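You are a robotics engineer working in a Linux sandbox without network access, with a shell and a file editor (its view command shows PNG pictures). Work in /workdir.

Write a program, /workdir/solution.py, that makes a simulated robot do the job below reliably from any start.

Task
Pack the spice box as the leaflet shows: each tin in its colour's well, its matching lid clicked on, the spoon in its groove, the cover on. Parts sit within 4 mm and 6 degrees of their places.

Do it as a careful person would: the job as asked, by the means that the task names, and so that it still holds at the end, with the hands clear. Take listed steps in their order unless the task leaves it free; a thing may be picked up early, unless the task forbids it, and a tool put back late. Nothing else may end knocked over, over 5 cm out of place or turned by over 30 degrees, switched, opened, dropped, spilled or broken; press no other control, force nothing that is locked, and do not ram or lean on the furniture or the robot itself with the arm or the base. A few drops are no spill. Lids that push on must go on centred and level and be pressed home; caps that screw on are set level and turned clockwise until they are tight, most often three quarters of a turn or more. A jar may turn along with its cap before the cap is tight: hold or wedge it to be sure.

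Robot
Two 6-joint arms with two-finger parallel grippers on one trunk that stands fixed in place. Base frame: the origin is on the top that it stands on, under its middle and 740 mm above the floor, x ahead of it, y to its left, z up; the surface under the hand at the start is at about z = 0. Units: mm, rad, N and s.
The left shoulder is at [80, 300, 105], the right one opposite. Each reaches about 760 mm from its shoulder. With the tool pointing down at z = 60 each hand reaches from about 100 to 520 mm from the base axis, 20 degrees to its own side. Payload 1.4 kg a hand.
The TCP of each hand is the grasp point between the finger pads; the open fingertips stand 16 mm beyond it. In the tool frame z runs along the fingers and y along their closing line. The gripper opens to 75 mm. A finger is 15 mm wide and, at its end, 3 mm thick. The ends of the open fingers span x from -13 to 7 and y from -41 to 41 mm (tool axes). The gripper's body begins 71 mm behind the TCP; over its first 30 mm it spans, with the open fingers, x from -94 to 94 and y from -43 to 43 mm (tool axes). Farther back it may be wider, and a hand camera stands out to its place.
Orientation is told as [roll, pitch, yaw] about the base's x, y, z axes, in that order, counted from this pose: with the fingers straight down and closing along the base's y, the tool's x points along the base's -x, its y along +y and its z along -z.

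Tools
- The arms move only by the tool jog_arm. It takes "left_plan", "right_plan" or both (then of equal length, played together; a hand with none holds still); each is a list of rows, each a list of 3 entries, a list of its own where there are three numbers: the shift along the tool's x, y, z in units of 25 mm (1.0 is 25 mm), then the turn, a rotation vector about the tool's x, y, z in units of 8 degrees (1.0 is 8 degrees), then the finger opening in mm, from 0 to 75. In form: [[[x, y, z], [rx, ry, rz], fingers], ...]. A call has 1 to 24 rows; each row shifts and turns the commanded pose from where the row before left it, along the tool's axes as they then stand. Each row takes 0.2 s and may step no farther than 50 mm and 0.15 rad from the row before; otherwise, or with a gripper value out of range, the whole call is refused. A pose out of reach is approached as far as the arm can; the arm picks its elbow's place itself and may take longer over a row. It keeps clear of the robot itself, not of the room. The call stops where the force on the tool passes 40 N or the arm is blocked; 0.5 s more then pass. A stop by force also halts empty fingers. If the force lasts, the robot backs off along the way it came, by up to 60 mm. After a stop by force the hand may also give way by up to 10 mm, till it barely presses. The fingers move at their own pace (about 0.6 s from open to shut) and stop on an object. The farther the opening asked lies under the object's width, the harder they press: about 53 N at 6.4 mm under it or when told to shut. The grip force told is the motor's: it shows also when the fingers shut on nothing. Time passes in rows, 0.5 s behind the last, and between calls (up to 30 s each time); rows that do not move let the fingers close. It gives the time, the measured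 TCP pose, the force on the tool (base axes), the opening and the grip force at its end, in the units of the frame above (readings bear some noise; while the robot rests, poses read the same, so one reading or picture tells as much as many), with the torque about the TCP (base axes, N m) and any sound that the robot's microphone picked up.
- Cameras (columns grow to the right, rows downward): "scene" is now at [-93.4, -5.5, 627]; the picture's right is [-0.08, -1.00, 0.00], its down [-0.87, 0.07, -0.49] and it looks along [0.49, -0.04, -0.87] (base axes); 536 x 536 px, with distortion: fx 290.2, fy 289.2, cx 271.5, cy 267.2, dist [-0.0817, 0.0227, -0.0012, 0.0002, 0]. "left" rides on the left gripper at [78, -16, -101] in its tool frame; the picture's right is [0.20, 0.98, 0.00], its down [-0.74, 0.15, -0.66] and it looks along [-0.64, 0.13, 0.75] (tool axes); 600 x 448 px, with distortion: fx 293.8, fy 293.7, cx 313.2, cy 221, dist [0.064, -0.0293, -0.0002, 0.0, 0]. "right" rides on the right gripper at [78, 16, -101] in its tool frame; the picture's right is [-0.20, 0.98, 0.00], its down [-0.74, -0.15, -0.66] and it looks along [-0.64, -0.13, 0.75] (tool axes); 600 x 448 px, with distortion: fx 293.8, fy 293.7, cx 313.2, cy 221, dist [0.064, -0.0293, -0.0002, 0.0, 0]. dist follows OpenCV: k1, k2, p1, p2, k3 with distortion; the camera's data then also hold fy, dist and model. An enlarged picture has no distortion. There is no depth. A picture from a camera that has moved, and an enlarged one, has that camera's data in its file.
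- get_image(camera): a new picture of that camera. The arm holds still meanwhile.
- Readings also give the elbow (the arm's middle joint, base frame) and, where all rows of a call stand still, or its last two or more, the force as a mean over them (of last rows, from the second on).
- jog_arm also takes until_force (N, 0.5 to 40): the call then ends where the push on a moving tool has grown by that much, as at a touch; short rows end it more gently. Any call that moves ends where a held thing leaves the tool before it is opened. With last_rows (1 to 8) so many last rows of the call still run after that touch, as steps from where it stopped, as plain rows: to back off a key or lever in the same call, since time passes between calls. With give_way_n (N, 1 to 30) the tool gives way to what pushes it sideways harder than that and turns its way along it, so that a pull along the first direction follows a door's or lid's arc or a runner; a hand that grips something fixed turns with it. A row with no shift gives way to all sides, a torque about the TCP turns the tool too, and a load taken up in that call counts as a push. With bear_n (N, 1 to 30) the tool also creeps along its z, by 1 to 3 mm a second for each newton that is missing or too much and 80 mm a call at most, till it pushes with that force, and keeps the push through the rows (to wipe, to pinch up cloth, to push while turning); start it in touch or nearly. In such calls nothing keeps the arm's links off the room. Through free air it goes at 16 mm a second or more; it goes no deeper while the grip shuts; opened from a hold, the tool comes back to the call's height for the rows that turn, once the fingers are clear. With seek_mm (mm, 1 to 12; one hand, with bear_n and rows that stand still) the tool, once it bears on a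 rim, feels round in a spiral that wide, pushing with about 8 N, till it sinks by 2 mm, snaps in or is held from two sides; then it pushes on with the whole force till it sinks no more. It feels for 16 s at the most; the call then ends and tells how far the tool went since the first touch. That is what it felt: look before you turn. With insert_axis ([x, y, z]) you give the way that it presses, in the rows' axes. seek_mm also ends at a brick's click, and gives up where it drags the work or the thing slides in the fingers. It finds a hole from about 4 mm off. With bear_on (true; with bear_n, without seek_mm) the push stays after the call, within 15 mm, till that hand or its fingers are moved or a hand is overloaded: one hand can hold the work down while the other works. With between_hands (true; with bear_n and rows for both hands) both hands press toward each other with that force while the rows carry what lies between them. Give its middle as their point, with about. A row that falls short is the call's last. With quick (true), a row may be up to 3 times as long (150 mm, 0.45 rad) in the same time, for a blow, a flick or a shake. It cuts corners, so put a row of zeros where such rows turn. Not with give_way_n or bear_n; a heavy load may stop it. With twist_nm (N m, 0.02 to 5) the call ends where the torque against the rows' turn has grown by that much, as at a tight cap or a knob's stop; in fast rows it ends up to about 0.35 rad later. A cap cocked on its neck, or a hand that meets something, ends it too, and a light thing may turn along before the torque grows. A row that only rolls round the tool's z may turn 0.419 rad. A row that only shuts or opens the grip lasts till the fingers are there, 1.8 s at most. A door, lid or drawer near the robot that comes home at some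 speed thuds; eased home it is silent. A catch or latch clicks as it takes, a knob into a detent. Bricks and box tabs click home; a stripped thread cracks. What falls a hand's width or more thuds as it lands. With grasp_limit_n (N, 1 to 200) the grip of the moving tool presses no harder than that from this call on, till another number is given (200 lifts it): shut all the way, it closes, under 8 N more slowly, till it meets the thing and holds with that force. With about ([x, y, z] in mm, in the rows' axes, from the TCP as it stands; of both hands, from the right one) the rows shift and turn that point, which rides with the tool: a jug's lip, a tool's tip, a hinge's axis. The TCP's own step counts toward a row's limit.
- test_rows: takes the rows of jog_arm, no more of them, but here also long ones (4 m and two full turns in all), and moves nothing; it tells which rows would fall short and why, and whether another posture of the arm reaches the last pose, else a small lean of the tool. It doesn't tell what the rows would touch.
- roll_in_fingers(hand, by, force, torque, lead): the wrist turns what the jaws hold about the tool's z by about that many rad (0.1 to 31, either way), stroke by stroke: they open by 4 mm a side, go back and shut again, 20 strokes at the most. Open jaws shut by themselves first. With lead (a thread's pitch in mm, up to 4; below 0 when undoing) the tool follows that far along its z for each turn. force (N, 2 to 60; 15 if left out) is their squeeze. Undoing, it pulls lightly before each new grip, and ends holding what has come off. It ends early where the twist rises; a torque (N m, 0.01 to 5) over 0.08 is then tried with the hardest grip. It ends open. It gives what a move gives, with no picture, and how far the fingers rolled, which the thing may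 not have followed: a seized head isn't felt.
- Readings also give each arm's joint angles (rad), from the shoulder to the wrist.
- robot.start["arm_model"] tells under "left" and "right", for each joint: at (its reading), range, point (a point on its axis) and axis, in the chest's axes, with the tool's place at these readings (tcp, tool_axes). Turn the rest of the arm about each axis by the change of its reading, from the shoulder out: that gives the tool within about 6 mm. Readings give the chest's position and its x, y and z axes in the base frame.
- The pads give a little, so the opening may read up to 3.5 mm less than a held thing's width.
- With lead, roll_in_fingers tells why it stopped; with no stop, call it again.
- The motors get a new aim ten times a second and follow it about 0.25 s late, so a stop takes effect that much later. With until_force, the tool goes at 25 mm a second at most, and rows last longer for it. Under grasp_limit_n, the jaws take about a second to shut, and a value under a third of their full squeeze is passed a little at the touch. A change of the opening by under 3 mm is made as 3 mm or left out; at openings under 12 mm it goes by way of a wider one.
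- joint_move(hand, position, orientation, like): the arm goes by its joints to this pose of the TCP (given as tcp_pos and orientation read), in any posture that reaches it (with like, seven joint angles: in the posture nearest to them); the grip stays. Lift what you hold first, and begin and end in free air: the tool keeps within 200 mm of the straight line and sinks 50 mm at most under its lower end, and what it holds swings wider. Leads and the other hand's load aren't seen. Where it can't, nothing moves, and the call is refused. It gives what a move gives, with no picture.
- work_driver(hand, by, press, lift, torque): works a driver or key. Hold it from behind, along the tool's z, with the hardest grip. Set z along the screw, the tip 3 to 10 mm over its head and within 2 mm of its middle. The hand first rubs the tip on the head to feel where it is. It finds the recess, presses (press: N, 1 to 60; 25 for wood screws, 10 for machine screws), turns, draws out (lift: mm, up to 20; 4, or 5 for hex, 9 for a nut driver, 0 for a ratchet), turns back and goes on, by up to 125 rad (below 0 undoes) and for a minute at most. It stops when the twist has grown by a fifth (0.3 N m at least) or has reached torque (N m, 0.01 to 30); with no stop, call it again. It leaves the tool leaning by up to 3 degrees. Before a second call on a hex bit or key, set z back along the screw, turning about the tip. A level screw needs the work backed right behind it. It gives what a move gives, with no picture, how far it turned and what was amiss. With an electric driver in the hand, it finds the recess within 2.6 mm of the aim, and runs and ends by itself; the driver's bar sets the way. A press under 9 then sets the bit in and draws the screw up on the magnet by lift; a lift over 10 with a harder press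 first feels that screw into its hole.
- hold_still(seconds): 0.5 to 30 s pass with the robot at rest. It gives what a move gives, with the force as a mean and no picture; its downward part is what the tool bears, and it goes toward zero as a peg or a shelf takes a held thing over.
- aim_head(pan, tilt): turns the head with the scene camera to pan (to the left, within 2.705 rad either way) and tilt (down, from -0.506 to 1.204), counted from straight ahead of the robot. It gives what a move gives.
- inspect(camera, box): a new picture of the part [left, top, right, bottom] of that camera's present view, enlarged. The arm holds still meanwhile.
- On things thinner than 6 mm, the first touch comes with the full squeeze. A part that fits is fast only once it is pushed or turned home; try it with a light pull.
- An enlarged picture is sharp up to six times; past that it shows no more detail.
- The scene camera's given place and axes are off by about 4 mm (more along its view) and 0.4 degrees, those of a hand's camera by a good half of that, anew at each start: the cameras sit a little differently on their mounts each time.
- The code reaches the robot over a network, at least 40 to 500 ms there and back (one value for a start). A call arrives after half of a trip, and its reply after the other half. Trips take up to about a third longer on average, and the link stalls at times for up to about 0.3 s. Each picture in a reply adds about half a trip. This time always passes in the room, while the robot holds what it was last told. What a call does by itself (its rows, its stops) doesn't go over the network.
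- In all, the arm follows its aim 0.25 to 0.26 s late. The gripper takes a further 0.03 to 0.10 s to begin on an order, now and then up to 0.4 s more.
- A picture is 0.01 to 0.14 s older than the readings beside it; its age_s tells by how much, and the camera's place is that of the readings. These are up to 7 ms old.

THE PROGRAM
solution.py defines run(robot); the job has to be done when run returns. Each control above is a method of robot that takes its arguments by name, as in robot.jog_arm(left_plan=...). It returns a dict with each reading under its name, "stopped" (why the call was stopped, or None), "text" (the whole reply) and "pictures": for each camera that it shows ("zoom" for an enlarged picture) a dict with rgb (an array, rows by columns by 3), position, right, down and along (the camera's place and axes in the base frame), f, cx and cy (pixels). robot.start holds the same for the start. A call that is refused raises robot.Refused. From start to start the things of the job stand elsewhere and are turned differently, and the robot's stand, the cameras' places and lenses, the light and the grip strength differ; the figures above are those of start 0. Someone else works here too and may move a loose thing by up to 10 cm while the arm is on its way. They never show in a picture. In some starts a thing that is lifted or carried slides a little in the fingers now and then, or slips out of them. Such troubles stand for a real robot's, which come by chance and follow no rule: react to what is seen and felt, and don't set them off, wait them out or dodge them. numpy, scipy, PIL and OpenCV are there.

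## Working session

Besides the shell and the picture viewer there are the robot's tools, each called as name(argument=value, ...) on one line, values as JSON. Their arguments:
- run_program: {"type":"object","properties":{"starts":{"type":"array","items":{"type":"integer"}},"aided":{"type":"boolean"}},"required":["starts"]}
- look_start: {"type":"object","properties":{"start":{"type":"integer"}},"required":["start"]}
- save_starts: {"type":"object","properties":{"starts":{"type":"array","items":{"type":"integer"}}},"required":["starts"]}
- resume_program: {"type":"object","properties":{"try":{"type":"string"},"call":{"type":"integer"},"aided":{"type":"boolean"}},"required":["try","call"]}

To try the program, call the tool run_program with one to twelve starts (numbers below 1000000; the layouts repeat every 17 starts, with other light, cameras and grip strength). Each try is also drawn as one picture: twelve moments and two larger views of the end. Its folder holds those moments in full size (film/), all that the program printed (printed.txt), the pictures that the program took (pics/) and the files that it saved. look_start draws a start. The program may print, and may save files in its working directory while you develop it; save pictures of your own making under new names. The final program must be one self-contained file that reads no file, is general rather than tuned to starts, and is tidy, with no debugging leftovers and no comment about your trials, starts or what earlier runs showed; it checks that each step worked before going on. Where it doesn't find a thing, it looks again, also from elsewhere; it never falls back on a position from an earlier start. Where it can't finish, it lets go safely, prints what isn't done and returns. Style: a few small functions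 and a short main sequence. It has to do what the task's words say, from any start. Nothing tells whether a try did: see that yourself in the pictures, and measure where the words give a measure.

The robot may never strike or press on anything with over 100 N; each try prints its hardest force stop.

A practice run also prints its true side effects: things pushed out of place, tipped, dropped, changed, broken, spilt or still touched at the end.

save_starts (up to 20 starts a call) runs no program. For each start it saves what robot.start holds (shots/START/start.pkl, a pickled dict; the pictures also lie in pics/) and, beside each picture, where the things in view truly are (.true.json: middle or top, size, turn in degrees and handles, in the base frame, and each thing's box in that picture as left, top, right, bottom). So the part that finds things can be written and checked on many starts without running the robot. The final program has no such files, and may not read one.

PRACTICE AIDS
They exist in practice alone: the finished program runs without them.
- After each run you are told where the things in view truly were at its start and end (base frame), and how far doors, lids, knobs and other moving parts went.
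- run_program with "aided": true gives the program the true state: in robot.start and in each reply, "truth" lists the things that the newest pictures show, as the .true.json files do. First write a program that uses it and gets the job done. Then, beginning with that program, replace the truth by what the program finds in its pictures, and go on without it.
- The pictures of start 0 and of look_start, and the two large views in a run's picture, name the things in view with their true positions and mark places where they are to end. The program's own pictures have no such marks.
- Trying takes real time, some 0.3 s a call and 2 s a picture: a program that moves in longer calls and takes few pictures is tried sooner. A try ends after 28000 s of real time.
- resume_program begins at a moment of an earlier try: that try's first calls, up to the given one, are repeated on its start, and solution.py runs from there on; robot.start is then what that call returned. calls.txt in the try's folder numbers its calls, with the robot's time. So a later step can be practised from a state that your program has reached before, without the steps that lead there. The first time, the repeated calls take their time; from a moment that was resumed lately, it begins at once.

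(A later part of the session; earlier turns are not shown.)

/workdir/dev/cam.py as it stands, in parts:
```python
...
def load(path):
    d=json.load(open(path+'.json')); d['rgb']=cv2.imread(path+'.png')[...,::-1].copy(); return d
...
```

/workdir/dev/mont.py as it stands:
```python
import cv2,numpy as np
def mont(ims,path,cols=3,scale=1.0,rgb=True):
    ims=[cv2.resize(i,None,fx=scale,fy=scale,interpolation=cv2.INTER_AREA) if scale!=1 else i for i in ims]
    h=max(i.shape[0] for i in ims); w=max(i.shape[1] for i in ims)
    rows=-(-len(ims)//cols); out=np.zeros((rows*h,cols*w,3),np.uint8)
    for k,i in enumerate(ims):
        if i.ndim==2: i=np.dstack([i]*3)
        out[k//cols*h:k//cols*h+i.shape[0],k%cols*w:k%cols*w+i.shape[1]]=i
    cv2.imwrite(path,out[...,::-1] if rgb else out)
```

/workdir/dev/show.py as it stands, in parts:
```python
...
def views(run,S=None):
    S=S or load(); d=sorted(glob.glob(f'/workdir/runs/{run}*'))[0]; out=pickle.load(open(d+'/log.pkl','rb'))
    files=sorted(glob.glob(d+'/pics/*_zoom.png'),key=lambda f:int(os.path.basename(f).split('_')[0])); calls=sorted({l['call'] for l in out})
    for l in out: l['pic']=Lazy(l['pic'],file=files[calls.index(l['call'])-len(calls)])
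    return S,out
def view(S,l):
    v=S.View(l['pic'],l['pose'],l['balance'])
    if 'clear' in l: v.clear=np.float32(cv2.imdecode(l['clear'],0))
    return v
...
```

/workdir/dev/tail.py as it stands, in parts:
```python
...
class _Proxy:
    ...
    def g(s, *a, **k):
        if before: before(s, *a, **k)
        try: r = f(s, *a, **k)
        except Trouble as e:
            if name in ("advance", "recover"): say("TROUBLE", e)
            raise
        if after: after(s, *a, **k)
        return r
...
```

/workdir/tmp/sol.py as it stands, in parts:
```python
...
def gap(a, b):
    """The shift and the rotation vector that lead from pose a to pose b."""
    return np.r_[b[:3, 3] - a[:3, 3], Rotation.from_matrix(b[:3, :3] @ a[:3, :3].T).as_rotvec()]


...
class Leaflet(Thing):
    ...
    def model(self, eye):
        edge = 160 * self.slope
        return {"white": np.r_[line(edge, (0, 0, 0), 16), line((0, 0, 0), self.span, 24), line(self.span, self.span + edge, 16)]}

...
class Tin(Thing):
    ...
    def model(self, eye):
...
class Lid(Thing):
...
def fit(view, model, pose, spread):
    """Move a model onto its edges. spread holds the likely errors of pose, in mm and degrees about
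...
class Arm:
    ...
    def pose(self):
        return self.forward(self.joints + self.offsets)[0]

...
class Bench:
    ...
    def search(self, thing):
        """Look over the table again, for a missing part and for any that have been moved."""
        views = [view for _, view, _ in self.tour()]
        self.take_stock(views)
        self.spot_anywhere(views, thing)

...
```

```bash
cd /workdir && cat dev/tail.py && ls runs | tail -30 && ls runs/030_start128 && cat dev/replay.py
```

```text
# ======== development wrappers (not part of the final program)
import pickle as _pk, sys as _sys, traceback as _tb, time as _time
np.set_printoptions(suppress=True, linewidth=200, precision=1)
LOG = []
_OUT = open("out.txt", "w")
_T = [0.0, 0]
def say(*a):
    print(f"{_T[0]:6.1f} #{_T[1]}", *[f"{x:.2f}" if isinstance(x, float) else x for x in a], file=_OUT, flush=True)
class _Proxy:
    def __init__(s, r): s._r = r; s.start = r.start; s.Refused = r.Refused; s.truth = None
    def __getattr__(s, name):
        def call(**k):
            r = getattr(s._r, name)(**k); _T[1] += 1
            _T[0] = r.get("t", _T[0])
            if r.get("truth"): s.truth = r["truth"]
            odd = {a: b for a, b in r.items() if not a.startswith(("left_", "right_", "chest", "head", "left joints", "right joints")) and a not in ("text", "t", "pictures", "truth") and b is not None}
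            if name == "test_rows":
                if "would fall short" in r["text"]: say("   > test_rows", r["text"][:150])
            elif "bear_n" in k: say("   > bear", k["bear_n"], k.get("seek_mm", ""), "F", r["left_wrist_force"], "M", r["left_moment"], "at", r["left_tcp_pos"], {a: b for a, b in odd.items()})
            elif odd and name != "inspect": say("   >", name, {a: b for a, b in k.items() if "plan" not in a and a != "insert_axis"}, odd)
            return r
        return call
_vinit = View.__init__
def _vi(s, picture, pose, balance, *a, **k):
    _vinit(s, picture, pose, balance, *a, **k); s.id = len(LOG)
    LOG.append(dict(pic={a: b for a, b in picture.items() if a != "rgb"}, call=_T[1], pose=pose, balance=balance, t=_T[0], fits=[]))
View.__init__ = _vi
_look = Arm.look
def _lk(s, *a, **k):
    v = _look(s, *a, **k); LOG[v.id].update(clear=cv2.imencode(".png", np.uint8(v.clear))[1], side=s.side, joints=s.joints, hand=s.pose, width=s.width, who=_sys._getframe(1).f_code.co_name); return v
Arm.look = _lk
_refit = refit
def refit(view, thing, pose, spread, *a, **k):
    F = _refit(view, thing, pose, spread, *a, **k); who = _sys._getframe(1).f_code.co_name
    LOG[view.id]["pose"] = view.pose
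    if who != "find" or showing(view, thing, F.pose) > .3:
        LOG[view.id]["fits"].append(dict(name=thing.name, who=who, model={p: np.float32(e) for p, e in thing.model(carry(inv(pose), view.pose[:3, 3])).items()}, prior=pose, spread=spread, pose=F.pose, share=F.share, count=F.count, clear=cv2.imencode(".png", np.uint8(view.clear))[1]))
    if who not in ("find", "find_box"):
        g = gap(pose, F.pose); say("      fit", who, thing.name, f"v{view.id} {F.share:.2f}/{F.count} sc{showing(view, thing, F.pose):.2f}", "d", g[:3], np.degrees(g[3:]), "at", F.pose[:3, 3])
    return F
_move = Arm.move
MOVES = []
def _mv(s, *p, **k):
    r = _move(s, *p, **k); g = gap(p[-1], s.pose); MOVES.append((s.side, _T[0], *s.dbg, g, s.width, k, s.joints, np.r_[s.reply[s.side + '_wrist_force'], s.reply[s.side + '_moment']], _T[1]))
    say("      move", s.side[0], _sys._getframe(1).f_code.co_name, p[-1][:3, 3], "err", g[:3], np.degrees(g[3:]), "F", s.reply[s.side + "_wrist_force"], "w", s.width); return r
Arm.move = _mv
_press = Arm.press
def _pr(s, force):
    a = s.pose @ s.hold; r = _press(s, force); g = gap(a, s.pose @ s.hold)
    say("      press", force, "d", g[:3], np.degrees(g[3:]), "F", s.reply[s.side + "_wrist_force"], "w", s.width, s.heard); return r
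Arm.press = _pr
def _ypl(P):
    e = Rotation.from_matrix(P[:3, :3] @ np.diag([-1, 1, -1])).as_euler("xyz", degrees=True); return f"yaw {e[2]:.0f} lean {-e[1]:.0f} roll {e[0]:.0f}"
def _wrap(name, before=None, after=None):
    f = getattr(Bench, name)
    def g(s, *a, **k):
        if before: before(s, *a, **k)
        try: r = f(s, *a, **k)
        except Trouble as e:
            if name in ("advance", "recover"): say("TROUBLE", e)
            raise
        if after: after(s, *a, **k)
        return r
    setattr(Bench, name, g)
_wrap("advance", lambda s, t: say("== advance", t.name, None if t.pose is None else t.pose[:3, 3]))
_wrap("recover")
_wrap("search", lambda s, t: say("  SEARCH", t.name))
_wrap("pick", lambda s, arm, t, hand, hold: say("  pick", arm.side, t.name, hand[:3, 3], _ypl(hand)))
_wrap("seat", lambda s, arm: say("  seat", arm.load.name))
_wrap("press_home", lambda s, arm, seat: say("  press_home from", gap(seat, arm.pose @ arm.hold) * [1, 1, 1, 57, 57, 57]))
_wrap("set_down", lambda s, arm: say("  set_down", arm.load.name))
_wrap("let_go", lambda s, arm: say("  let_go", _ypl(arm.pose), "in box", (inv(s.box.pose @ arm.load.seat) @ arm.pose @ arm.hold)[:3, 3], "F", arm.reply[arm.side + "_wrist_force"]))
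_wrap("spot", None, lambda s, v, ts, *a: say("   spot", *[f"{t.name}{None if t.pose is None else t.pose[:3, 3].round().astype(int).tolist()}" for t in ts]))
_wrap("spot_anywhere", None, lambda s, v, t: say("   anywhere", t.name, "mid", carry(t.pose, UP * t.middle), "axis", t.pose[:3, 2], f"tilt {np.degrees(np.arccos(t.pose[2, 2])):.0f}", f"views {v[0].id}-{v[-1].id}"))
_wrap("survey", None, lambda s: LOG[0].update(box=s.box.pose, offsets=[a.offsets for a in s.arms], mounts=[a.mount for a in s.arms], found={t.name: t.pose for t in s.parts}) or say("box", s.box.pose[:3, 3], np.degrees(heading(s.box.pose[:3, 0])), *[np.degrees(a.offsets) for a in s.arms]))
_run = run
def run(robot):
    try: _run(_Proxy(robot))
    except Exception: say(_tb.format_exc()); print("CRASH", _tb.format_exc()[-300:])
    _pk.dump(MOVES, open("moves.pkl", "wb")); _pk.dump(LOG, open("log.pkl", "wb"))
024_start121
025_start100
025_start101
025_start102
025_start104
025_start105
026_start100
026_start101
026_start102
026_start104
027_start101
027_start105
027_start107
027_start109
028_start101
028_start105
028_start107
028_start109
029_start100
029_start101
029_start105
029_start110
030_start122
030_start123
030_start124
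030_start125
030_start126
030_start127
030_start128
030_start129
calls.txt
film
film.png
log.pkl
moves.pkl
out.txt
pics
printed.txt
solution.py
import sys,pickle,glob,numpy as np,cv2,time,importlib.util,os
sys.path.insert(0,'/workdir/dev')
from mont import mont
np.set_printoptions(suppress=True,linewidth=200,precision=2)
def source(): return '\n'.join(open(f).read() for f in sorted(glob.glob('/workdir/src/p*.py')))
def load():
    open('/workdir/tmp/sol.py','w').write(source())
    sp=importlib.util.spec_from_file_location('sol','/workdir/tmp/sol.py'); m=importlib.util.module_from_spec(sp); sys.modules['sol']=m; sp.loader.exec_module(m); return m
class Fake:
    class Refused(Exception): pass
    def __init__(s,start): s.start=start; s.pic=None
    def inspect(s,**k): return dict(s.r,pictures=dict(zoom=s.pic))
SURV=sorted(glob.glob('/workdir/runs/00[78]_start*/log.pkl'))
```

```bash
cd /workdir && for r in runs/030_* runs/024_*; do echo $r; grep -v test_rows $r/out.txt | grep -B8 -A1 "fit confirm spoon" | grep -E "let_go yaw|confirm" | cut -c1-170; done
```

```text
runs/030_start122
 811.5 #647   let_go yaw -89 lean 35 roll -0 in box [ 0.3 -1.   0.6] F [-0.7, -0.4, -0.1]
 814.8 #651       fit confirm spoon v210 0.93/163 sc0.25 d [-1.3 -1.2  1.1] [-0.   1.4 -0.2] at [291.3 103.5  17.7]
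 814.8 #651       fit confirm box v210 0.94/96 sc0.37 d [-0.7 -1.1  0.3] [ 0.2  0.5 -0.1] at [383.8 105.8  -3. ]
runs/030_start123
 827.4 #787   let_go yaw -89 lean 39 roll -0 in box [ 0.4 -1.5  0.4] F [-0.1, 1.1, 2.0]
 830.8 #791       fit confirm spoon v226 0.94/151 sc0.27 d [-2.5 -0.4  0.8] [-0.   1.5  0.1] at [324.1 101.7  19.9]
 830.8 #791       fit confirm box v226 1.00/100 sc0.42 d [-0.8  0.3  0.1] [ 0.2  0.4 -0. ] at [417.8 104.   -0.9]
runs/030_start124
 805.2 #626   let_go yaw -88 lean 36 roll -0 in box [0.  0.3 0.4] F [1.2, 0.1, 0.0]
 809.1 #630       fit confirm spoon v197 0.96/172 sc0.25 d [-1.2 -0.4  0.1] [-0.   1.2 -1.8] at [298.5 106.7  17.6]
 809.1 #630       fit confirm box v197 0.96/89 sc0.37 d [-0.9 -0.8 -0.3] [ 0.3  0.5 -0.1] at [390.4 112.1  -3.8]
runs/030_start125
 846.9 #641   let_go yaw -86 lean 34 roll 0 in box [1.2 0.3 0.4] F [0.2, 1.0, 0.5]
 850.8 #645       fit confirm spoon v200 0.95/178 sc0.20 d [-0.2 -0.7  1.1] [-0.3  1.1 -0.3] at [306.5 103.6  22.1]
 850.8 #645       fit confirm box v200 0.98/88 sc0.40 d [-0.8 -0.4  0.1] [ 0.1  0.7 -0.1] at [397.6 112.4   1.3]
runs/030_start126
 730.5 #609   let_go yaw -90 lean 37 roll -0 in box [ 0.1 -0.6  0.3] F [-1.0, -0.5, 1.0]
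 733.9 #613       fit confirm spoon v191 0.94/173 sc0.18 d [-1.5 -1.2  1.1] [-0.   1.1 -0.6] at [303.8 103.   20.5]
 733.9 #613       fit confirm box v191 0.99/106 sc0.41 d [-0.5 -0.   0.5] [0.3 0.4 0.1] at [396.7 105.5  -0.2]
runs/030_start127
 910.4 #766   let_go yaw -91 lean 37 roll 1 in box [-0.  -0.4  0.2] F [-0.2, 0.4, 1.6]
 913.9 #770       fit confirm spoon v231 0.90/161 sc0.17 d [-2.6 -0.1  0.8] [-0.1  1.  -3.5] at [282.8 100.2  20.3]
 913.9 #770       fit confirm box v231 0.92/84 sc0.37 d [-0.2 -0.5  0.2] [0.1 0.2 0. ] at [377.1 104.7  -0.2]
runs/030_start128
 882.9 #600   let_go yaw -97 lean 39 roll 1 in box [-0.1 -0.4 -0.7] F [0.2, -0.7, 1.0]
 886.9 #604       fit confirm spoon v189 0.88/158 sc0.15 d [-0.8  1.4  1.2] [-0.   1.5  0.8] at [306.  113.8  21.9]
 886.9 #604       fit confirm box v189 0.98/89 sc0.34 d [-1.6 -1.8  0.1] [-0.1  0.5 -0.2] at [396.8 100.    1.3]
 909.4 #624   let_go yaw -97 lean 36 roll 0 in box [0.8 2.4 0.3] F [-1.3, 0.0, 1.2]
 913.3 #628       fit confirm spoon v197 0.82/138 sc0.12 d [ 1.7 -0.6  1.4] [0.3 1.3 0.2] at [308.3 111.6  22.2]
 913.3 #628       fit confirm box v197 0.98/84 sc0.30 d [-1.6 -2.4 -0.1] [ 0.2  0.7 -0.3] at [396.3  99.3   0.4]
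 939.2 #650   let_go yaw -94 lean 37 roll 0 in box [0.2 0.7 0.2] F [-1.0, 0.2, -0.3]
 943.6 #654       fit confirm spoon v206 0.86/136 sc0.14 d [0.2 0.  1.5] [0.  0.8 0.5] at [312.9 104.5  22.2]
 943.6 #654       fit confirm box v206 1.00/82 sc0.34 d [-0.7  0.3  0.4] [-0.   0.4  0. ] at [403.7  97.3   0.8]
runs/030_start129
 782.5 #683   let_go yaw -90 lean 36 roll 1 in box [1.4 1.6 0.4] F [-0.3, -0.5, 0.0]
 785.8 #687       fit confirm spoon v218 0.94/163 sc0.13 d [ 1.6 -2.1  0.7] [-0.2  1.4 -0.5] at [296.4 129.2  19. ]
 785.8 #687       fit confirm box v218 0.98/83 sc0.36 d [-0.6 -2.6 -0.9] [-0.   1.1 -0.3] at [386.2 130.5  -2.2]
runs/024_start114
 835.8 #761   let_go yaw -89 lean 36 roll -0 in box [1.3 1.1 0.3] F [0.5, 0.1, 0.2]
 839.3 #765       fit confirm spoon v221 0.95/177 sc0.17 d [ 0.1 -1.7  0.8] [ 0.   1.2 -0.1] at [308.3  98.7  20. ]
 839.3 #765       fit confirm box v221 0.98/88 sc0.38 d [-1.  -0.  -0.1] [ 0.3  0.6 -0. ] at [399.3 100.8  -1.2]
runs/024_start115
runs/024_start116
 729.0 #614   let_go yaw -88 lean 36 roll 1 in box [-0.4  0.9  0.6] F [0.5, 0.0, 0.4]
 732.4 #618       fit confirm spoon v192 0.95/178 sc0.19 d [1.3 0.7 1. ] [-0.   1.1  0. ] at [305.3  94.2  18.8]
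 732.4 #618       fit confirm box v192 0.99/89 sc0.39 d [0.9 1.6 0.2] [0.3 0.6 0.3] at [396.8  99.5  -1.8]
runs/024_start117
 697.0 #631   let_go yaw -95 lean 35 roll 0 in box [ 1.1 -0.3  0.6] F [-0.1, -0.9, 2.2]
 700.4 #635       fit confirm spoon v192 0.92/159 sc0.16 d [-1. -1.  1.] [ 0.1  1.2 -0.6] at [287.7  99.   20. ]
 700.4 #635       fit confirm box v192 0.92/91 sc0.34 d [-0.3 -0.4  0.4] [ 0.2  0.3 -0.1] at [380.2  92.9  -0.2]
runs/024_start118
 697.9 #627   let_go yaw -92 lean 35 roll 1 in box [ 1.8 -1.7  0.4] F [-0.3, 0.4, 1.8]
 701.1 #631       fit confirm spoon v197 0.94/170 sc0.15 d [-2.3 -1.7  1.3] [ 0.2  1.3 -0.4] at [308.9 109.5  20.2]
 701.1 #631       fit confirm box v197 0.97/98 sc0.36 d [-1.6 -1.1  0.6] [ 0.3  0.4 -0.2] at [401.5 108.5  -0.4]
runs/024_start119
 743.5 #615   let_go yaw -97 lean 37 roll 1 in box [ 0.6 -0.7  0.4] F [0.0, -0.4, 0.5]
 747.0 #619       fit confirm spoon v191 0.95/159 sc0.11 d [-2.3 -1.6  1.4] [-0.2  1.5 -0.4] at [285.6 109.1  16.6]
 747.0 #619       fit confirm box v191 0.95/99 sc0.27 d [-1.3 -1.3  1. ] [ 0.   0.4 -0.2] at [377.9  98.8  -4. ]
runs/024_start120
 734.3 #650   let_go yaw -89 lean 36 roll 1 in box [ 1.8 -0.3  1.1] F [0.1, -0.5, 0.1]
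 737.6 #654       fit confirm spoon v203 0.95/177 sc0.19 d [-0.2 -1.3  1. ] [-0.   1.2 -0.4] at [299.4 108.8  20.7]
 737.6 #654       fit confirm box v203 0.99/89 sc0.39 d [-0.5 -0.7  0.6] [ 0.3  0.4 -0.1] at [391.2 112.4   0.8]
runs/024_start121
 819.2 #656   let_go yaw -102 lean 39 roll 0 in box [-0.5  0.1 -0.5] F [-1.8, 0.7, 0.3]
 822.8 #660       fit confirm spoon v202 0.91/155 sc0.12 d [-1.4 -0.4  0.1] [-0.3  0.5 -0.6] at [310.9 105.1  18.9]
 822.8 #660       fit confirm box v202 0.95/82 sc0.26 d [-1.3 -1.7  0.3] [-0.1 -0.1 -0.2] at [401.1  85.8  -1.3]
```

```bash
cd /workdir && cat tmp/lidst.py; cat dev/ed.py; cat dev/ends.py; tail -20 runs/030_start128/printed.txt | cut -c1-300
```

```text
import glob,re,numpy as np
rows=[]
num=lambda s:np.array(s.replace(',',' ').split(),float)
for d in sorted(glob.glob('/workdir/runs/0[23]*')):
    if int(d.split('/')[-1][:3])<21: continue
    try: L=[l for l in open(d+'/out.txt') if 'test_rows' not in l]
    except: continue
    name=None
    for i,l in enumerate(L):
        m=re.search(r'  seat (.*)',l)
        if m: name=m[1].strip(); k=0
        if 'press_home from' in l and 'lid' in name:
            m=re.search(r'err \[(.*?)\].*F \[(.*?)\]',L[i+1]); k+=1
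            if not m: continue
            j=i+2; snap=0; 
            while ' press ' in L[j] or '> jog' in L[j]:
                if 'snap' in L[j] and ' press ' in L[j] and not snap: snap=int(re.search(r'press (\d+)',L[j])[1])
                j+=1
            rows.append((d[-12:],name,k,num(re.search(r'\[(.*)\]',l)[1])[:2],num(m[1]),num(m[2])[2],snap))
print(len(rows),'first tries',sum(r[2]==1 for r in rows),'failed',sum(r[2]==1 and not r[-1] for r in rows))
for r in rows:
    if not r[-1]: print(*r)
ok=[r for r in rows if r[-1]]
print('ok z',np.percentile([r[4][2] for r in ok],[5,50,75,90,97,100]),'F',np.percentile([r[5] for r in ok],[5,50,75,90,97,100]),'snap',np.unique([r[-1] for r in ok],return_counts=True))
print('ok xy mean/std',np.mean([r[4][:2] for r in ok],0),np.std([r[4][:2] for r in ok],0))
for r in ok:
    if r[4][2]>5.5: print('  ',*r)
p1='src/p1_base.py'; p2='src/p2_models.py'; p3='src/p3_vision.py'; p4='src/p4_arm.py'; p5='src/p5_task.py'
def sub(f,a,b):
    s=open(f).read(); assert s.count(a)==1,(f,a,s.count(a)); open(f,'w').write(s.replace(a,b))
def cut(f,a,b,new):
    s=open(f).read(); i=s.index(a); j=s.index(b,i) if b else len(s); open(f,'w').write(s[:i]+new+s[j:])
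# ends.py RUNGLOB : the program's last picture of the box before the cover + the last picture
import sys; sys.path.insert(0,'/workdir/dev')
from replay import *
ims=[]
for d in sorted(glob.glob('/workdir/runs/'+sys.argv[1]+'*')):
    f=sorted(glob.glob(d+'/pics/*_zoom.png'),key=lambda f:int(os.path.basename(f).split('_')[0]))[-1]
    im=cv2.imread(f)[...,::-1].copy(); cv2.putText(im,d[-3:],(4,24),0,.9,(255,255,255),2); ims.append(im)
mont(ims,'/workdir/tmp/a.png',4,.6)
Trying again: the spoon does not lie in its seat.
Trying again: the spoon does not lie in its seat.
The spice box is packed.
```

```bash
cd /workdir && python tmp/lidst.py | cut -c1-200; grep -v test_rows runs/030_start127/out.txt | awk '/seat black lid/{f=1} f{print; n++} n>60{exit}' | cut -c1-190
```

```text
246 first tries 237 failed 8
021_start106 blue lid 1 [-0.8  2. ] [0.4 1.2 8.1] 3.5 0
021_start110 black lid 1 [-0.3  0. ] [-0.6  1.4  6.6] 7.2 0
022_start112 orange lid 1 [ 0.2 -0.1] [-0.1 -1.3  8.5] 9.4 0
024_start121 red lid 1 [ 0.3 -0.5] [ 0.8 -0.1  7.9] 3.5 0
024_start121 green lid 1 [-0.9  0.3] [0.4 0.6 8.7] 5.8 0
028_start107 red lid 1 [ 0.3 -0.6] [-0.2 -0.6  7.8] 3.4 0
030_start127 black lid 1 [-3.7  2. ] [ 0.1 -0.   5.9] 7.7 0
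030_start127 black lid 2 [-2.1  1. ] [-1.4  0.3  6.5] 6.7 0
030_start127 black lid 3 [-1.   0.3] [-0.5  0.3  7.1] 6.8 0
030_start129 brown lid 1 [-0.9  0.9] [0.1 0.3 8.1] 7.3 0
ok z [1.9  3.   3.4  3.7  6.49 7.4 ] F [0.675 4.25  5.4   6.3   7.185 9.   ] snap (array([10, 18, 24, 29, 33]), array([  2, 125, 106,   2,   1]))
ok xy mean/std [ 1.30805085 -0.56864407] [0.65585597 0.69143662]
   021_start101 yellow lid 1 [-0.8 -0.5] [ 2.2 -0.1  6.2] 1.2 24
   021_start101 orange lid 1 [0.3 1.2] [ 0.3 -0.5  7.2] 4.8 24
   021_start106 red lid 1 [-0.1  0.3] [2.3 0.3 6.7] 1.5 18
   021_start110 black lid 2 [ 0.2 -0.8] [3.7 0.4 6.6] 1.8 10
   021_start110 brown lid 1 [0.2 0.9] [ 0.4 -0.5  5.8] 1.0 24
   023_start111 purple lid 1 [-1.2  0.1] [ 2.7 -0.   7.3] 7.7 18
   023_start113 purple lid 1 [ 0.  -0.2] [ 1.3 -0.7  6.1] 9.0 18
   024_start116 black lid 1 [0.1 1.2] [ 0.9 -1.6  7.4] 1.3 18
   024_start120 white lid 1 [-0.4 -1.3] [-0.4 -0.7  7.2] 7.2 33
   030_start123 red lid 1 [ 2.4 -1.6] [ 1.2 -1.2  6.2] 0.6 24
   030_start126 green lid 1 [0.8 0.6] [ 1.3 -0.6  6.5] 5.4 24
   030_start126 orange lid 1 [-0.  -0.8] [ 1.5 -0.6  6.3] 8.6 18
   030_start129 white lid 1 [-0.  -0.7] [ 1.2 -0.8  7.2] 2.5 24
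 226.9 #167   seat black lid
 230.2 #169       move l travel [451.6 107.2 111.9] err [-2.4 -0.2 -2.4] [ 0.2  0.4 -0.2] F [-1.6, 1.3, -0.6] w 14.00
 230.2 #170       fit look_at_load black lid v60 0.91/78 sc0.48 d [ 0.3 -0.   0.1] [ 0.2 -0.3 -0.5] at [452.6 105.2  80.5]
 230.2 #170       fit sight_box box v60 0.91/69 sc0.22 d [ 1.7  1.6 -0.4] [-0.3  0.3  0.1] at [379.4 102.8  -2.9]
 231.7 #171       move l line_up [453.  109.1  88.8] err [-0.6 -0.6  0.9] [-0.1 -0.4 -0.1] F [0.6, -1.2, -0.4] w 14.00
 231.7 #172       fit look_at_load black lid v61 0.91/78 sc0.33 d [-0.2  0.3  0. ] [ 0.1  0.3 -2.1] at [455.9 106.8  60.7]
 231.7 #172       fit sight_box box v61 0.97/77 sc0.26 d [0.2 0.1 1. ] [-0.4  0.4  0.1] at [379.6 103.   -1.9]
 232.9 #173       move l line_up [453.6 109.4  80.3] err [ 2.3 -0.  -0.6] [ 0.1 -0.   0.2] F [0.6, -0.1, 0.5] w 14.00
 232.9 #174       fit look_at_load black lid v62 0.89/76 sc0.28 d [ 0.4 -0.  -0.7] [ 0.  -0.1  0.1] at [459.6 107.6  50.1]
 232.9 #174       fit sight_box box v62 0.96/76 sc0.25 d [ 0.1  0.4 -1.3] [-0.5  0.4  0. ] at [379.7 103.4  -3.2]
 234.2 #175       move l line_up [453.7 109.8  78.2] err [ 1.1 -1.1 -0.2] [-0.   0.  -0.1] F [0.5, -1.3, 0.4] w 14.00
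 234.2 #176       fit look_at_load black lid v63 0.90/77 sc0.38 d [ 0.3 -0.2 -0.2] [-0.1  0.1  0.7] at [458.3 106.7  48.8]
 234.2 #176       fit sight_box box v63 0.99/85 sc0.26 d [-0.1 -0.8  1.5] [-0.5  0.3 -0.1] at [379.5 102.6  -1.6]
 235.5 #177       move l line_up [453.4 109.   79.9] err [-3.4  1.9  2.7] [ 0.3  0.5 -0. ] F [0.1, -0.5, -0.6] w 14.00
 235.5 #177   press_home from [-3.7  2.  14.6  0.3  0.5 -0. ]
 237.1 #178       move l press_home [453.4 109.   64.9] err [ 0.1 -0.   5.9] [-0.2  0.1 -0. ] F [0.2, 0.6, 7.7] w 14.00
 238.8 #179       press 10 d [-1.   0.2 -1.1] [ 0.   0.2 -0. ] F [-0.5, -0.1, 8.8] w 14.00 
 240.6 #180       press 18 d [-1.5  0.  -2.1] [ 0.1  0.3 -0.1] F [0.4, -0.3, 15.8] w 14.00 
 242.2 #181       press 24 d [-2.6  0.  -2.7] [ 0.1  0.3 -0.1] F [0.4, 0.6, 18.9] w 14.00 
 243.7 #182       press 29 d [-0.9  0.2 -2.8] [ 0. -0. -0.] F [0.6, -0.3, 25.9] w 14.00 
 245.1 #183       press 33 d [-1.2 -0.4 -5. ] [-0.   0.2 -0. ] F [1.1, 0.6, 26.3] w 14.00 
 246.3 #184       press 36 d [-0.4 -0.1 -1.1] [-0.1 -0.2 -0. ] F [-0.5, 0.3, 31.1] w 14.00 
 247.7 #185       move l press_home [446.2 108.8  55.9] err [ 5.3 -1.2 13.8] [-1.  -2.2  0.1] F [0.2, -0.5, 2.1] w 14.00
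 248.9 #186       move l seat [453.4 109.   89.9] err [1.2 0.4 1.6] [-0.3 -0.   0.1] F [-0.9, 0.5, -0.9] w 14.00
 248.9 #187       fit look_at_load black lid v64 0.90/75 sc0.38 d [ 0.7 -0.1 -0. ] [-0.5 -1.2  0.2] at [458.6 107.3  62.4]
 248.9 #187       fit sight_box box v64 0.97/69 sc0.23 d [ 0.1  0.8 -1.2] [-0.3  0.3  0. ] at [379.7 103.4  -2.8]
 250.3 #188       move l line_up [453.6 109.5  88.9] err [1.  0.4 1.5] [ 0. -0.  0.] F [-0.5, 1.2, -0.9] w 14.00
 250.3 #189       fit look_at_load black lid v65 0.90/77 sc0.37 d [ 0.3 -0.1 -0.2] [ 0.3 -0.3 -0.8] at [458.1 108.1  61. ]
 250.3 #189       fit sight_box box v65 0.93/70 sc0.24 d [-0.6 -1.2 -0.1] [-0.4  0.3 -0.2] at [379.  102.2  -2.9]
 251.6 #190       move l line_up [453.  108.2  79.8] err [-0.7  0.5 -2.4] [-0.1  0.3  0.2] F [2.6, -1.8, -0.2] w 14.00
 251.6 #191       fit look_at_load black lid v66 0.91/77 sc0.34 d [-1.  -0.5 -1.3] [-0.2  0.4 -1.4] at [454.3 106.3  46.9]
 251.6 #191       fit sight_box box v66 0.97/87 sc0.27 d [-0.5 -0.9  0.5] [-0.5  0.4  0. ] at [378.5 101.3  -2.5]
 252.9 #192       move l line_up [452.4 107.3  79.1] err [ 2.3 -0.4  4.2] [-0.2 -0.5  0.2] F [2.0, 0.2, 0.1] w 14.00
 252.9 #193       fit look_at_load black lid v67 0.89/76 sc0.29 d [0.2 0.3 0.1] [ 0.2 -0.3  0.9] at [458.4 105.5  54.4]
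 252.9 #193       fit sight_box box v67 0.97/78 sc0.26 d [0.4 0.4 0.9] [-0.5  0.4  0. ] at [378.9 101.8  -1.5]
 254.2 #194       move l line_up [453.  107.8  80. ] err [-2.   0.9  0.9] [ 0.1  0.3 -0.1] F [-0.6, 0.4, -0.1] w 14.00
 254.2 #194   press_home from [-2.1  1.  12.9  0.1  0.3 -0.1]
 255.8 #195       move l press_home [453.  107.8  65. ] err [-1.4  0.3  6.5] [ 0.3  0.3 -0.1] F [0.5, 0.6, 6.7] w 14.00
 257.4 #196       press 10 d [-1.3  0.9 -1.4] [0.1 0.3 0. ] F [-0.7, 0.3, 5.8] w 14.00 
 259.1 #197       press 18 d [-1.3  0.6 -2.5] [-0.1  0.2 -0. ] F [-1.0, 1.0, 15.0] w 14.00 
 260.7 #198       press 24 d [-0.6  0.4 -1.7] [0.1 0.1 0. ] F [-1.2, 0.6, 20.9] w 14.00 
 262.1 #199       press 29 d [-1.6  0.2 -2.8] [ 0.1  0.2 -0.1] F [-0.3, 0.4, 24.9] w 14.00 
 263.6 #200       press 33 d [-1.4 -0.3 -5.4] [ 0.1  0.3 -0.1] F [-0.5, -0.9, 27.2] w 14.00 
 264.8 #201       press 36 d [-0.3 -0.5 -1.5] [-0.1 -0.2 -0. ] F [-0.9, 1.4, 32.7] w 14.00 
 266.3 #202       move l press_home [445.5 109.2  56.3] err [ 4.9 -1.1 14.1] [-0.8 -2.2  0.2] F [-1.6, 2.0, 6.0] w 14.00
 267.3 #203       move l seat [453.  107.8  90. ] err [-0.7  1.1 -3.3] [0.2 0.4 0. ] F [-1.4, -0.6, -0.3] w 14.00
 267.3 #204       fit look_at_load black lid v68 0.87/74 sc0.29 d [-0.2 -0.6  0.6] [-0.1 -0.5 -0.3] at [454.9 106.7  58.2]
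 267.3 #204       fit sight_box box v68 0.96/78 sc0.28 d [-0.1  0.3 -0.6] [-0.4  0.4  0.1] at [378.8 102.   -2.1]
 267.3 #204   press_home from [-1.   0.3 19.9  0.1 -0.1 -0.3]
 269.6 #205       move l press_home [452.9 108.   64.4] err [-0.5  0.3  7.1] [ 0.  -0.1 -0. ] F [-0.1, 0.6, 6.8] w 14.00
 271.2 #206       press 10 d [-0.6  0.7 -1.6] [-0.   0.  -0.1] F [-0.8, -0.4, 9.5] w 14.00 
 273.1 #207       press 18 d [-1.8 -0.  -2.2] [ 0.2  0.2 -0.1] F [0.5, -0.3, 14.8] w 14.00 
 274.7 #208       press 24 d [-1.7  1.1 -3.2] [ 0.1  0.3 -0. ] F [0.6, 0.4, 20.3] w 14.00 
 276.1 #209       press 29 d [-1.3 -0.4 -1.8] [-0.  -0.2 -0.1] F [-0.8, 0.4, 25.7] w 14.00 
 277.5 #210       press 33 d [-0.9  0.5 -5. ] [0.2 0.4 0.1] F [0.4, -1.1, 25.4] w 14.00 
 278.7 #211       press 36 d [ 0.   0.4 -1.4] [-0.1 -0.1 -0. ] F [-1.4, -0.4, 30.3] w 14.00 
 280.5 #212       move l press_home [446.4 110.3  56.3] err [ 4.8 -1.6 14.4] [-1.1 -2.2  0. ] F [-2.5, 0.4, 5.0] w 14.00
 281.5 #213       move l seat [452.9 108.   89.4] err [-0.3 -0.3  1.6] [-0.1  0.   0.2] F [-1.5, 1.0, -1.1] w 14.00
 281.5 #213 TROUBLE the black lid does not go home
 282.5 #214       move l recover [452.6 107.7 116. ] err [-0.1 -0.5  1.1] [ 0.  -0.1 -0.1] F [-2.3, 0.4, -1.0] w 14.00
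 282.5 #214   set_down black lid
```

```bash
cd /workdir && cat > tmp/lidst2.py <<'E'
import glob,re,numpy as np
np.set_printoptions(suppress=True,precision=2,linewidth=200)
num=lambda s:np.array(s.replace(',',' ').split(),float)
rows=[]
for d in sorted(glob.glob('/workdir/runs/0[23]*')):
    if int(d.split('/')[-1][:3])<21: continue
    try: L=[l for l in open(d+'/out.txt') if 'test_rows' not in l]
    except: continue
    name=None
    for i,l in enumerate(L):
        m=re.search(r'  seat (.*)',l)
        if m: name=m[1].strip()
        if '  set_down' in l: name=None
        m=re.search(r'let_go yaw (\S+) lean (\S+).*in box \[(.*?)\] F \[(.*?)\]',l)
        if m and name: rows.append((d[-12:],name,float(m[1]),num(m[3]),num(m[4])))
for kind in ('lid','tin'):
    R=[r for r in rows if r[1].endswith(kind)]
    print(kind,len(R),np.mean([r[3] for r in R],0),np.std([r[3] for r in R],0),'F',np.mean([r[4] for r in R],0))
    for c in sorted({r[1] for r in R}):
        Q=[r for r in R if r[1]==c]; print('  ',c,len(Q),np.mean([r[3] for r in Q],0),np.std([r[3] for r in Q],0),'yaw',np.percentile([r[2] for r in Q],[10,50,90]))
R=[r for r in rows if r[1].endswith('lid')]
for s in sorted({r[0] for r in R}):
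    Q=[r for r in R if r[0]==s]
    if len(Q)>5: print(s,len(Q),np.mean([r[3] for r in Q],0),np.std([r[3] for r in Q],0))
E
python tmp/lidst2.py
```

```text
lid 244 [ 0.87 -0.65 -1.  ] [0.81 1.16 0.68] F [-0.35  0.21  2.82]
   black lid 27 [ 1.06 -1.06 -1.32] [0.72 1.19 0.57] yaw [-29.  -26.  -21.2]
   blue lid 26 [ 0.58 -0.96 -0.57] [0.82 1.06 0.39] yaw [-48. -43. -39.]
   brown lid 26 [ 0.61 -0.6  -0.99] [0.88 1.05 0.41] yaw [-40.5 -37.  -33. ]
   green lid 26 [ 0.97 -0.63 -0.95] [0.79 1.06 0.51] yaw [-26.  -19.  -15.5]
   orange lid 26 [ 0.96 -0.67 -0.78] [0.77 0.96 0.45] yaw [-30.  -26.5 -20. ]
   purple lid 26 [ 0.78 -0.66 -0.68] [0.78 1.01 0.34] yaw [-41.  -36.  -28.5]
   red lid 28 [ 1.32 -0.4  -1.43] [0.75 1.01 0.82] yaw [-32.  -28.  -24.7]
   white lid 26 [ 0.48 -1.16 -0.39] [0.9  1.15 0.55] yaw [-33.  -30.5 -26.5]
   yellow lid 33 [ 1.01  0.08 -1.68] [0.56 1.32 0.6 ] yaw [-18.8 -14.  -11. ]
tin 256 [-0.05 -0.08 -0.14] [0.72 1.02 0.6 ] F [-0.16  0.09  1.1 ]
   black tin 28 [-0.11  0.27 -0.36] [0.81 1.11 0.37] yaw [-60.6 -53.5 -46. ]
   blue tin 28 [-0.06 -0.24  0.17] [0.7  0.85 0.4 ] yaw [-42.6 -31.  -21.4]
   brown tin 27 [-0.08 -0.14 -0.03] [0.78 1.01 0.42] yaw [-41.  -31.  -23.6]
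   green tin 27 [-0.09 -0.14 -0.19] [0.53 1.14 0.32] yaw [-31.6  -8.    2. ]
   orange tin 26 [ 0.42  0.01 -0.53] [0.85 0.92 0.32] yaw [-41.5 -33.    0. ]
   purple tin 28 [-0.04 -0.12 -0.17] [0.69 1.07 0.3 ] yaw [-43.8 -36.5 -32. ]
   red tin 30 [-0.07 -0.36 -0.36] [0.54 0.9  0.47] yaw [-34.2 -28.  -23.9]
   white tin 26 [-0.48 -0.01  0.97] [0.62 0.76 0.57] yaw [-43.  -38.  -26.5]
   yellow tin 36 [ 0.07  0.02 -0.58] [0.59 1.19 0.39] yaw [-60.5 -50.  -15. ]
021_start101 9 [ 0.46 -0.99 -0.8 ] [0.93 0.87 0.61]
021_start102 9 [ 1.08 -0.87 -0.7 ] [0.77 0.93 0.94]
021_start104 9 [ 1.81  0.29 -1.18] [0.46 0.95 0.73]
021_start106 9 [ 1.61  0.81 -0.96] [0.72 1.09 0.32]
021_start107 9 [ 1.   -1.09 -1.1 ] [0.96 0.95 0.4 ]
021_start108 9 [ 1.31 -0.44 -0.77] [0.44 0.98 0.44]
021_start109 9 [ 1.28 -0.29 -1.  ] [0.56 0.72 0.44]
021_start110 9 [ 0.8  -0.7  -1.38] [1.07 1.12 0.62]
022_start112 9 [ 0.83 -0.8  -0.56] [0.76 0.9  0.71]
023_start111 9 [ 1.07 -0.2  -0.9 ] [0.73 1.25 0.91]
023_start113 9 [ 0.5  -1.37 -1.24] [0.9  0.99 0.84]
024_start114 9 [ 0.63 -0.62 -0.79] [0.47 0.71 0.44]
024_start116 9 [ 0.92 -0.72 -0.74] [0.75 0.91 0.41]
024_start117 9 [ 0.72 -0.58 -0.91] [0.71 0.91 0.5 ]
024_start118 9 [ 0.64 -1.46 -0.79] [0.67 0.97 0.52]
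024_start119 9 [ 0.39 -1.17 -1.52] [0.47 1.28 1.07]
024_start120 9 [ 0.63 -0.09 -1.83] [1.42 1.04 0.59]
024_start121 9 [ 0.99 -0.98 -0.76] [0.62 1.04 0.46]
030_start122 9 [ 0.76 -1.29 -1.22] [0.42 1.14 0.58]
030_start123 9 [ 0.98 -0.13 -0.62] [0.68 1.24 0.3 ]
030_start124 9 [ 0.67 -0.96 -0.86] [0.96 0.72 0.5 ]
030_start125 9 [ 0.69 -0.79 -1.  ] [0.55 0.99 0.44]
030_start126 9 [ 0.49 -0.1  -0.91] [0.61 1.15 0.65]
030_start127 9 [ 0.6  -1.09 -1.06] [0.67 0.96 0.69]
030_start128 9 [ 0.61 -0.82 -0.8 ] [0.62 1.51 0.42]
030_start129 9 [ 0.87 -0.17 -0.89] [0.59 1.24 0.47]
```

```bash
cd /workdir && cat dev/show.py
```

```text
# show.py run ids... : overlays of logged fits
import sys; sys.path.insert(0,'/workdir/dev')
from replay import *
class Lazy(dict):
    def __missing__(s,k): return cv2.imread(s['file'])[...,::-1].copy()
def views(run,S=None):
    S=S or load(); d=sorted(glob.glob(f'/workdir/runs/{run}*'))[0]; out=pickle.load(open(d+'/log.pkl','rb'))
    files=sorted(glob.glob(d+'/pics/*_zoom.png'),key=lambda f:int(os.path.basename(f).split('_')[0])); calls=sorted({l['call'] for l in out})
    for l in out: l['pic']=Lazy(l['pic'],file=files[calls.index(l['call'])-len(calls)])
    return S,out
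def view(S,l):
    v=S.View(l['pic'],l['pose'],l['balance'])
    if 'clear' in l: v.clear=np.float32(cv2.imdecode(l['clear'],0))
    return v
def overlay(S,l,fits=None):
    v=S.View(l['pic'],l['pose'],l['balance']); im=l['pic']['rgb']
    for f in (l['fits'] if fits is None else fits):
        for p,e in f['model'].items():
            for u in v.outline(e,f['pose'])[0]: cv2.circle(im,tuple(np.clip(u,-999,999).round().astype(int)),1,(0,255,0) if f['share']>.5 else (255,0,255),-1)
    return im
if __name__=='__main__':
    S=load(); ims=[]; L=None
    for a in sys.argv[1:]:
        if '_' in a: L=views(a,S)[1]; continue
        if a.startswith('t'): t=float(a[1:]); i=int(np.argmin([abs(l['t']-t)-1e-6*k for k,l in enumerate(L)]))
        else: i=int(a)
        im=overlay(S,L[i]); cv2.putText(im,f"{i} t{L[i]['t']:.0f}",(4,20),0,.7,(255,255,255),2); ims.append(im)
    n=len(ims); mont(ims,'/workdir/tmp/a.png',min(n,2) if n in(1,2,4) else 3 if n<=9 else 4,1 if n<=4 else .8 if n<=9 else .65)
```

```bash
cd /workdir && cat > tmp/lidsc.py <<'E'
import sys; sys.path.insert(0,'/workdir/dev')
from show import *
S=load()
res={}
for st in (122,123,125,127,129):
    S,L=views(f'030_start{st}',S)
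    for l in L:
        for f in l['fits']:
            if f['who']=='look_at_load' and f['name'].endswith('lid') and f['pose'][2,3]<66 and any(g['who']=='sight_box' for g in l['fits']):
                v=view(S,l); lid=S.Lid(f['name'].split()[0])
                for k in (1,0.99,0.985):
                    m={p:e*[k,k,1,1,1,1] for p,e in v.model(lid,f['pose']).items()}
                    P=f['pose']
                    for _ in range(2): F=S.fit(v,m,P,f['spread']); P=F.pose
                    res.setdefault(k,[]).append(np.r_[S.gap(f['pose'],F.pose)[:3],np.degrees(F.pose[:2,2]),F.share])
for k,r in res.items(): print(k,len(r),np.mean(r,0),np.std(r,0))
E
timeout 550 python tmp/lidsc.py
```

```text
1 117 [-0.03  0.01  0.02  0.33  0.08  0.91] [0.08 0.03 0.07 0.39 0.31 0.04]
0.99 117 [-0.91  0.32  0.75  0.24  0.1   0.91] [0.1  0.12 0.1  0.41 0.31 0.03]
0.985 117 [-1.37  0.48  1.13  0.21  0.11  0.9 ] [0.13 0.17 0.13 0.41 0.32 0.03]
```

```bash
cd /workdir && grep -h "TROUBLE" runs/02[014]*/out.txt runs/030*/out.txt | sed -E 's/.*TROUBLE //; s/(red|black|yellow|brown|white|green|blue|purple|orange) //' | sort | uniq -c | sort -rn; grep -l "box is not where" runs/*/out.txt; cat tmp/sv3.py | head -40; cat tmp/lf.py | head -30
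```

```text
     24 the spoon is not to be seen
     16 the tin is not where it was
     15 the spoon is not where it was
     10 the tin is not in the fingers
      7 the spoon does not lie in its seat
      6 the lid is not where it was
      6 the left arm was stopped on its way
      4 the lid is not in the fingers
      4 the fingers met something at the tin
      4 no hand can take the spoon
      3 the fingers met something at the lid
      2 the tin is not to be seen
      2 the cover is not in the fingers
      1 the spoon is not in the fingers
      1 the right arm was stopped on its way
      1 the lid does not go home
      1 the lid can't be brought to its seat as it is held
      1 the arm was stopped at the tin
import sys; sys.path.insert(0,'/workdir/tmp')
from lf import *
S=load(); st=pickle.load(open('/workdir/shots/0/start.pkl','rb'))
for run in sys.argv[1:]:
    L,V=survey(run,S); B=S.Bench(Fake(st)); B.box.pose=L[0]['box']; B.table=S.block(range(30,740,4),range(-520,520,4),[B.box.pose[2,3]]); t=time.time()
    B.leaflet.pose=S.find_leaflet(V,B.leaflet,S.block(range(300,740,12),range(-300,520,12),B.table[:1,2])); F=[]; f0=S.Find
    S.Find=lambda *a:F.append(f0(*a)) or F[-1]
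    B.spot(V,[B.cover]); B.spot(V,B.parts[:-1]); S.Find=f0; out=[]
    for p in B.parts:
        o=L[0]['found'][p.name]; fs=[f for f in F if f.thing is p and f.score>p.doubt/2]
        sup=lambda P:sum(f.score for f in fs if np.linalg.norm((f.pose-P)[:3,3])<15)/p.doubt
        if p.pose is None: out.append(f'{p.name} NONE'); continue
        riv=max([0]+[sup(f.pose) for f in fs if np.linalg.norm((f.pose-p.pose)[:3,3])>30])
        if o is None or np.linalg.norm((o-p.pose)[:3,3])>15: out.append(f'{p.name} now {p.pose[:2,3].round()}')
        if sup(p.pose)<2 or riv>.5*sup(p.pose): out.append(f'{p.name} {sup(p.pose):.1f}/{riv:.1f}')
    print(run,round(time.time()-t),'; '.join(out),flush=True)
import sys; sys.path.insert(0,'/workdir/dev')
from show import *
def survey(run,S):
    L=views(run,S)[1]; st=pickle.load(open('/workdir/shots/0/start.pkl','rb')); V=[]
    arms=[S.Arm(Fake(st),s) for s in ('left','right')]
    L=[L[0]]+[l for l in L if 'side' in l][:19]
    for l in L[1:]:
        k=l['side']=='right'; l['pose']=arms[k].forward(l['joints']+L[0]['offsets'][k])[0]@L[0]['mounts'][k]; V.append(view(S,l))
    return L,V
if __name__=='__main__':
    S=load(); ims=[]
    for run in sys.argv[2:]:
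        L,V=survey(run,S); z=L[0]['box'][2,3]
        # plane through x=545,z=table leaning by the given slope
        a=np.radians(float(sys.argv[1])); u,w=np.meshgrid(np.arange(200,-340,-1.),np.arange(330,-40,-1.))
        P=np.dstack([545+w*np.cos(a),u,z+w*np.sin(a)])
        for i in (3,4,11,13,14,18):
            uv=V[i].project(P); im=cv2.remap(L[i+1]['pic']['rgb'],np.float32(uv),None,cv2.INTER_LINEAR)
            for y in range(-300,200,100): cv2.line(im,(200-y,0),(200-y,370),(0,255,0),1)
            for h in range(0,330,100): cv2.line(im,(0,330-h),(540,330-h),(0,255,0),1)
            ims.append(im)
    mont(ims,'/workdir/tmp/a.png',3,.9)
```

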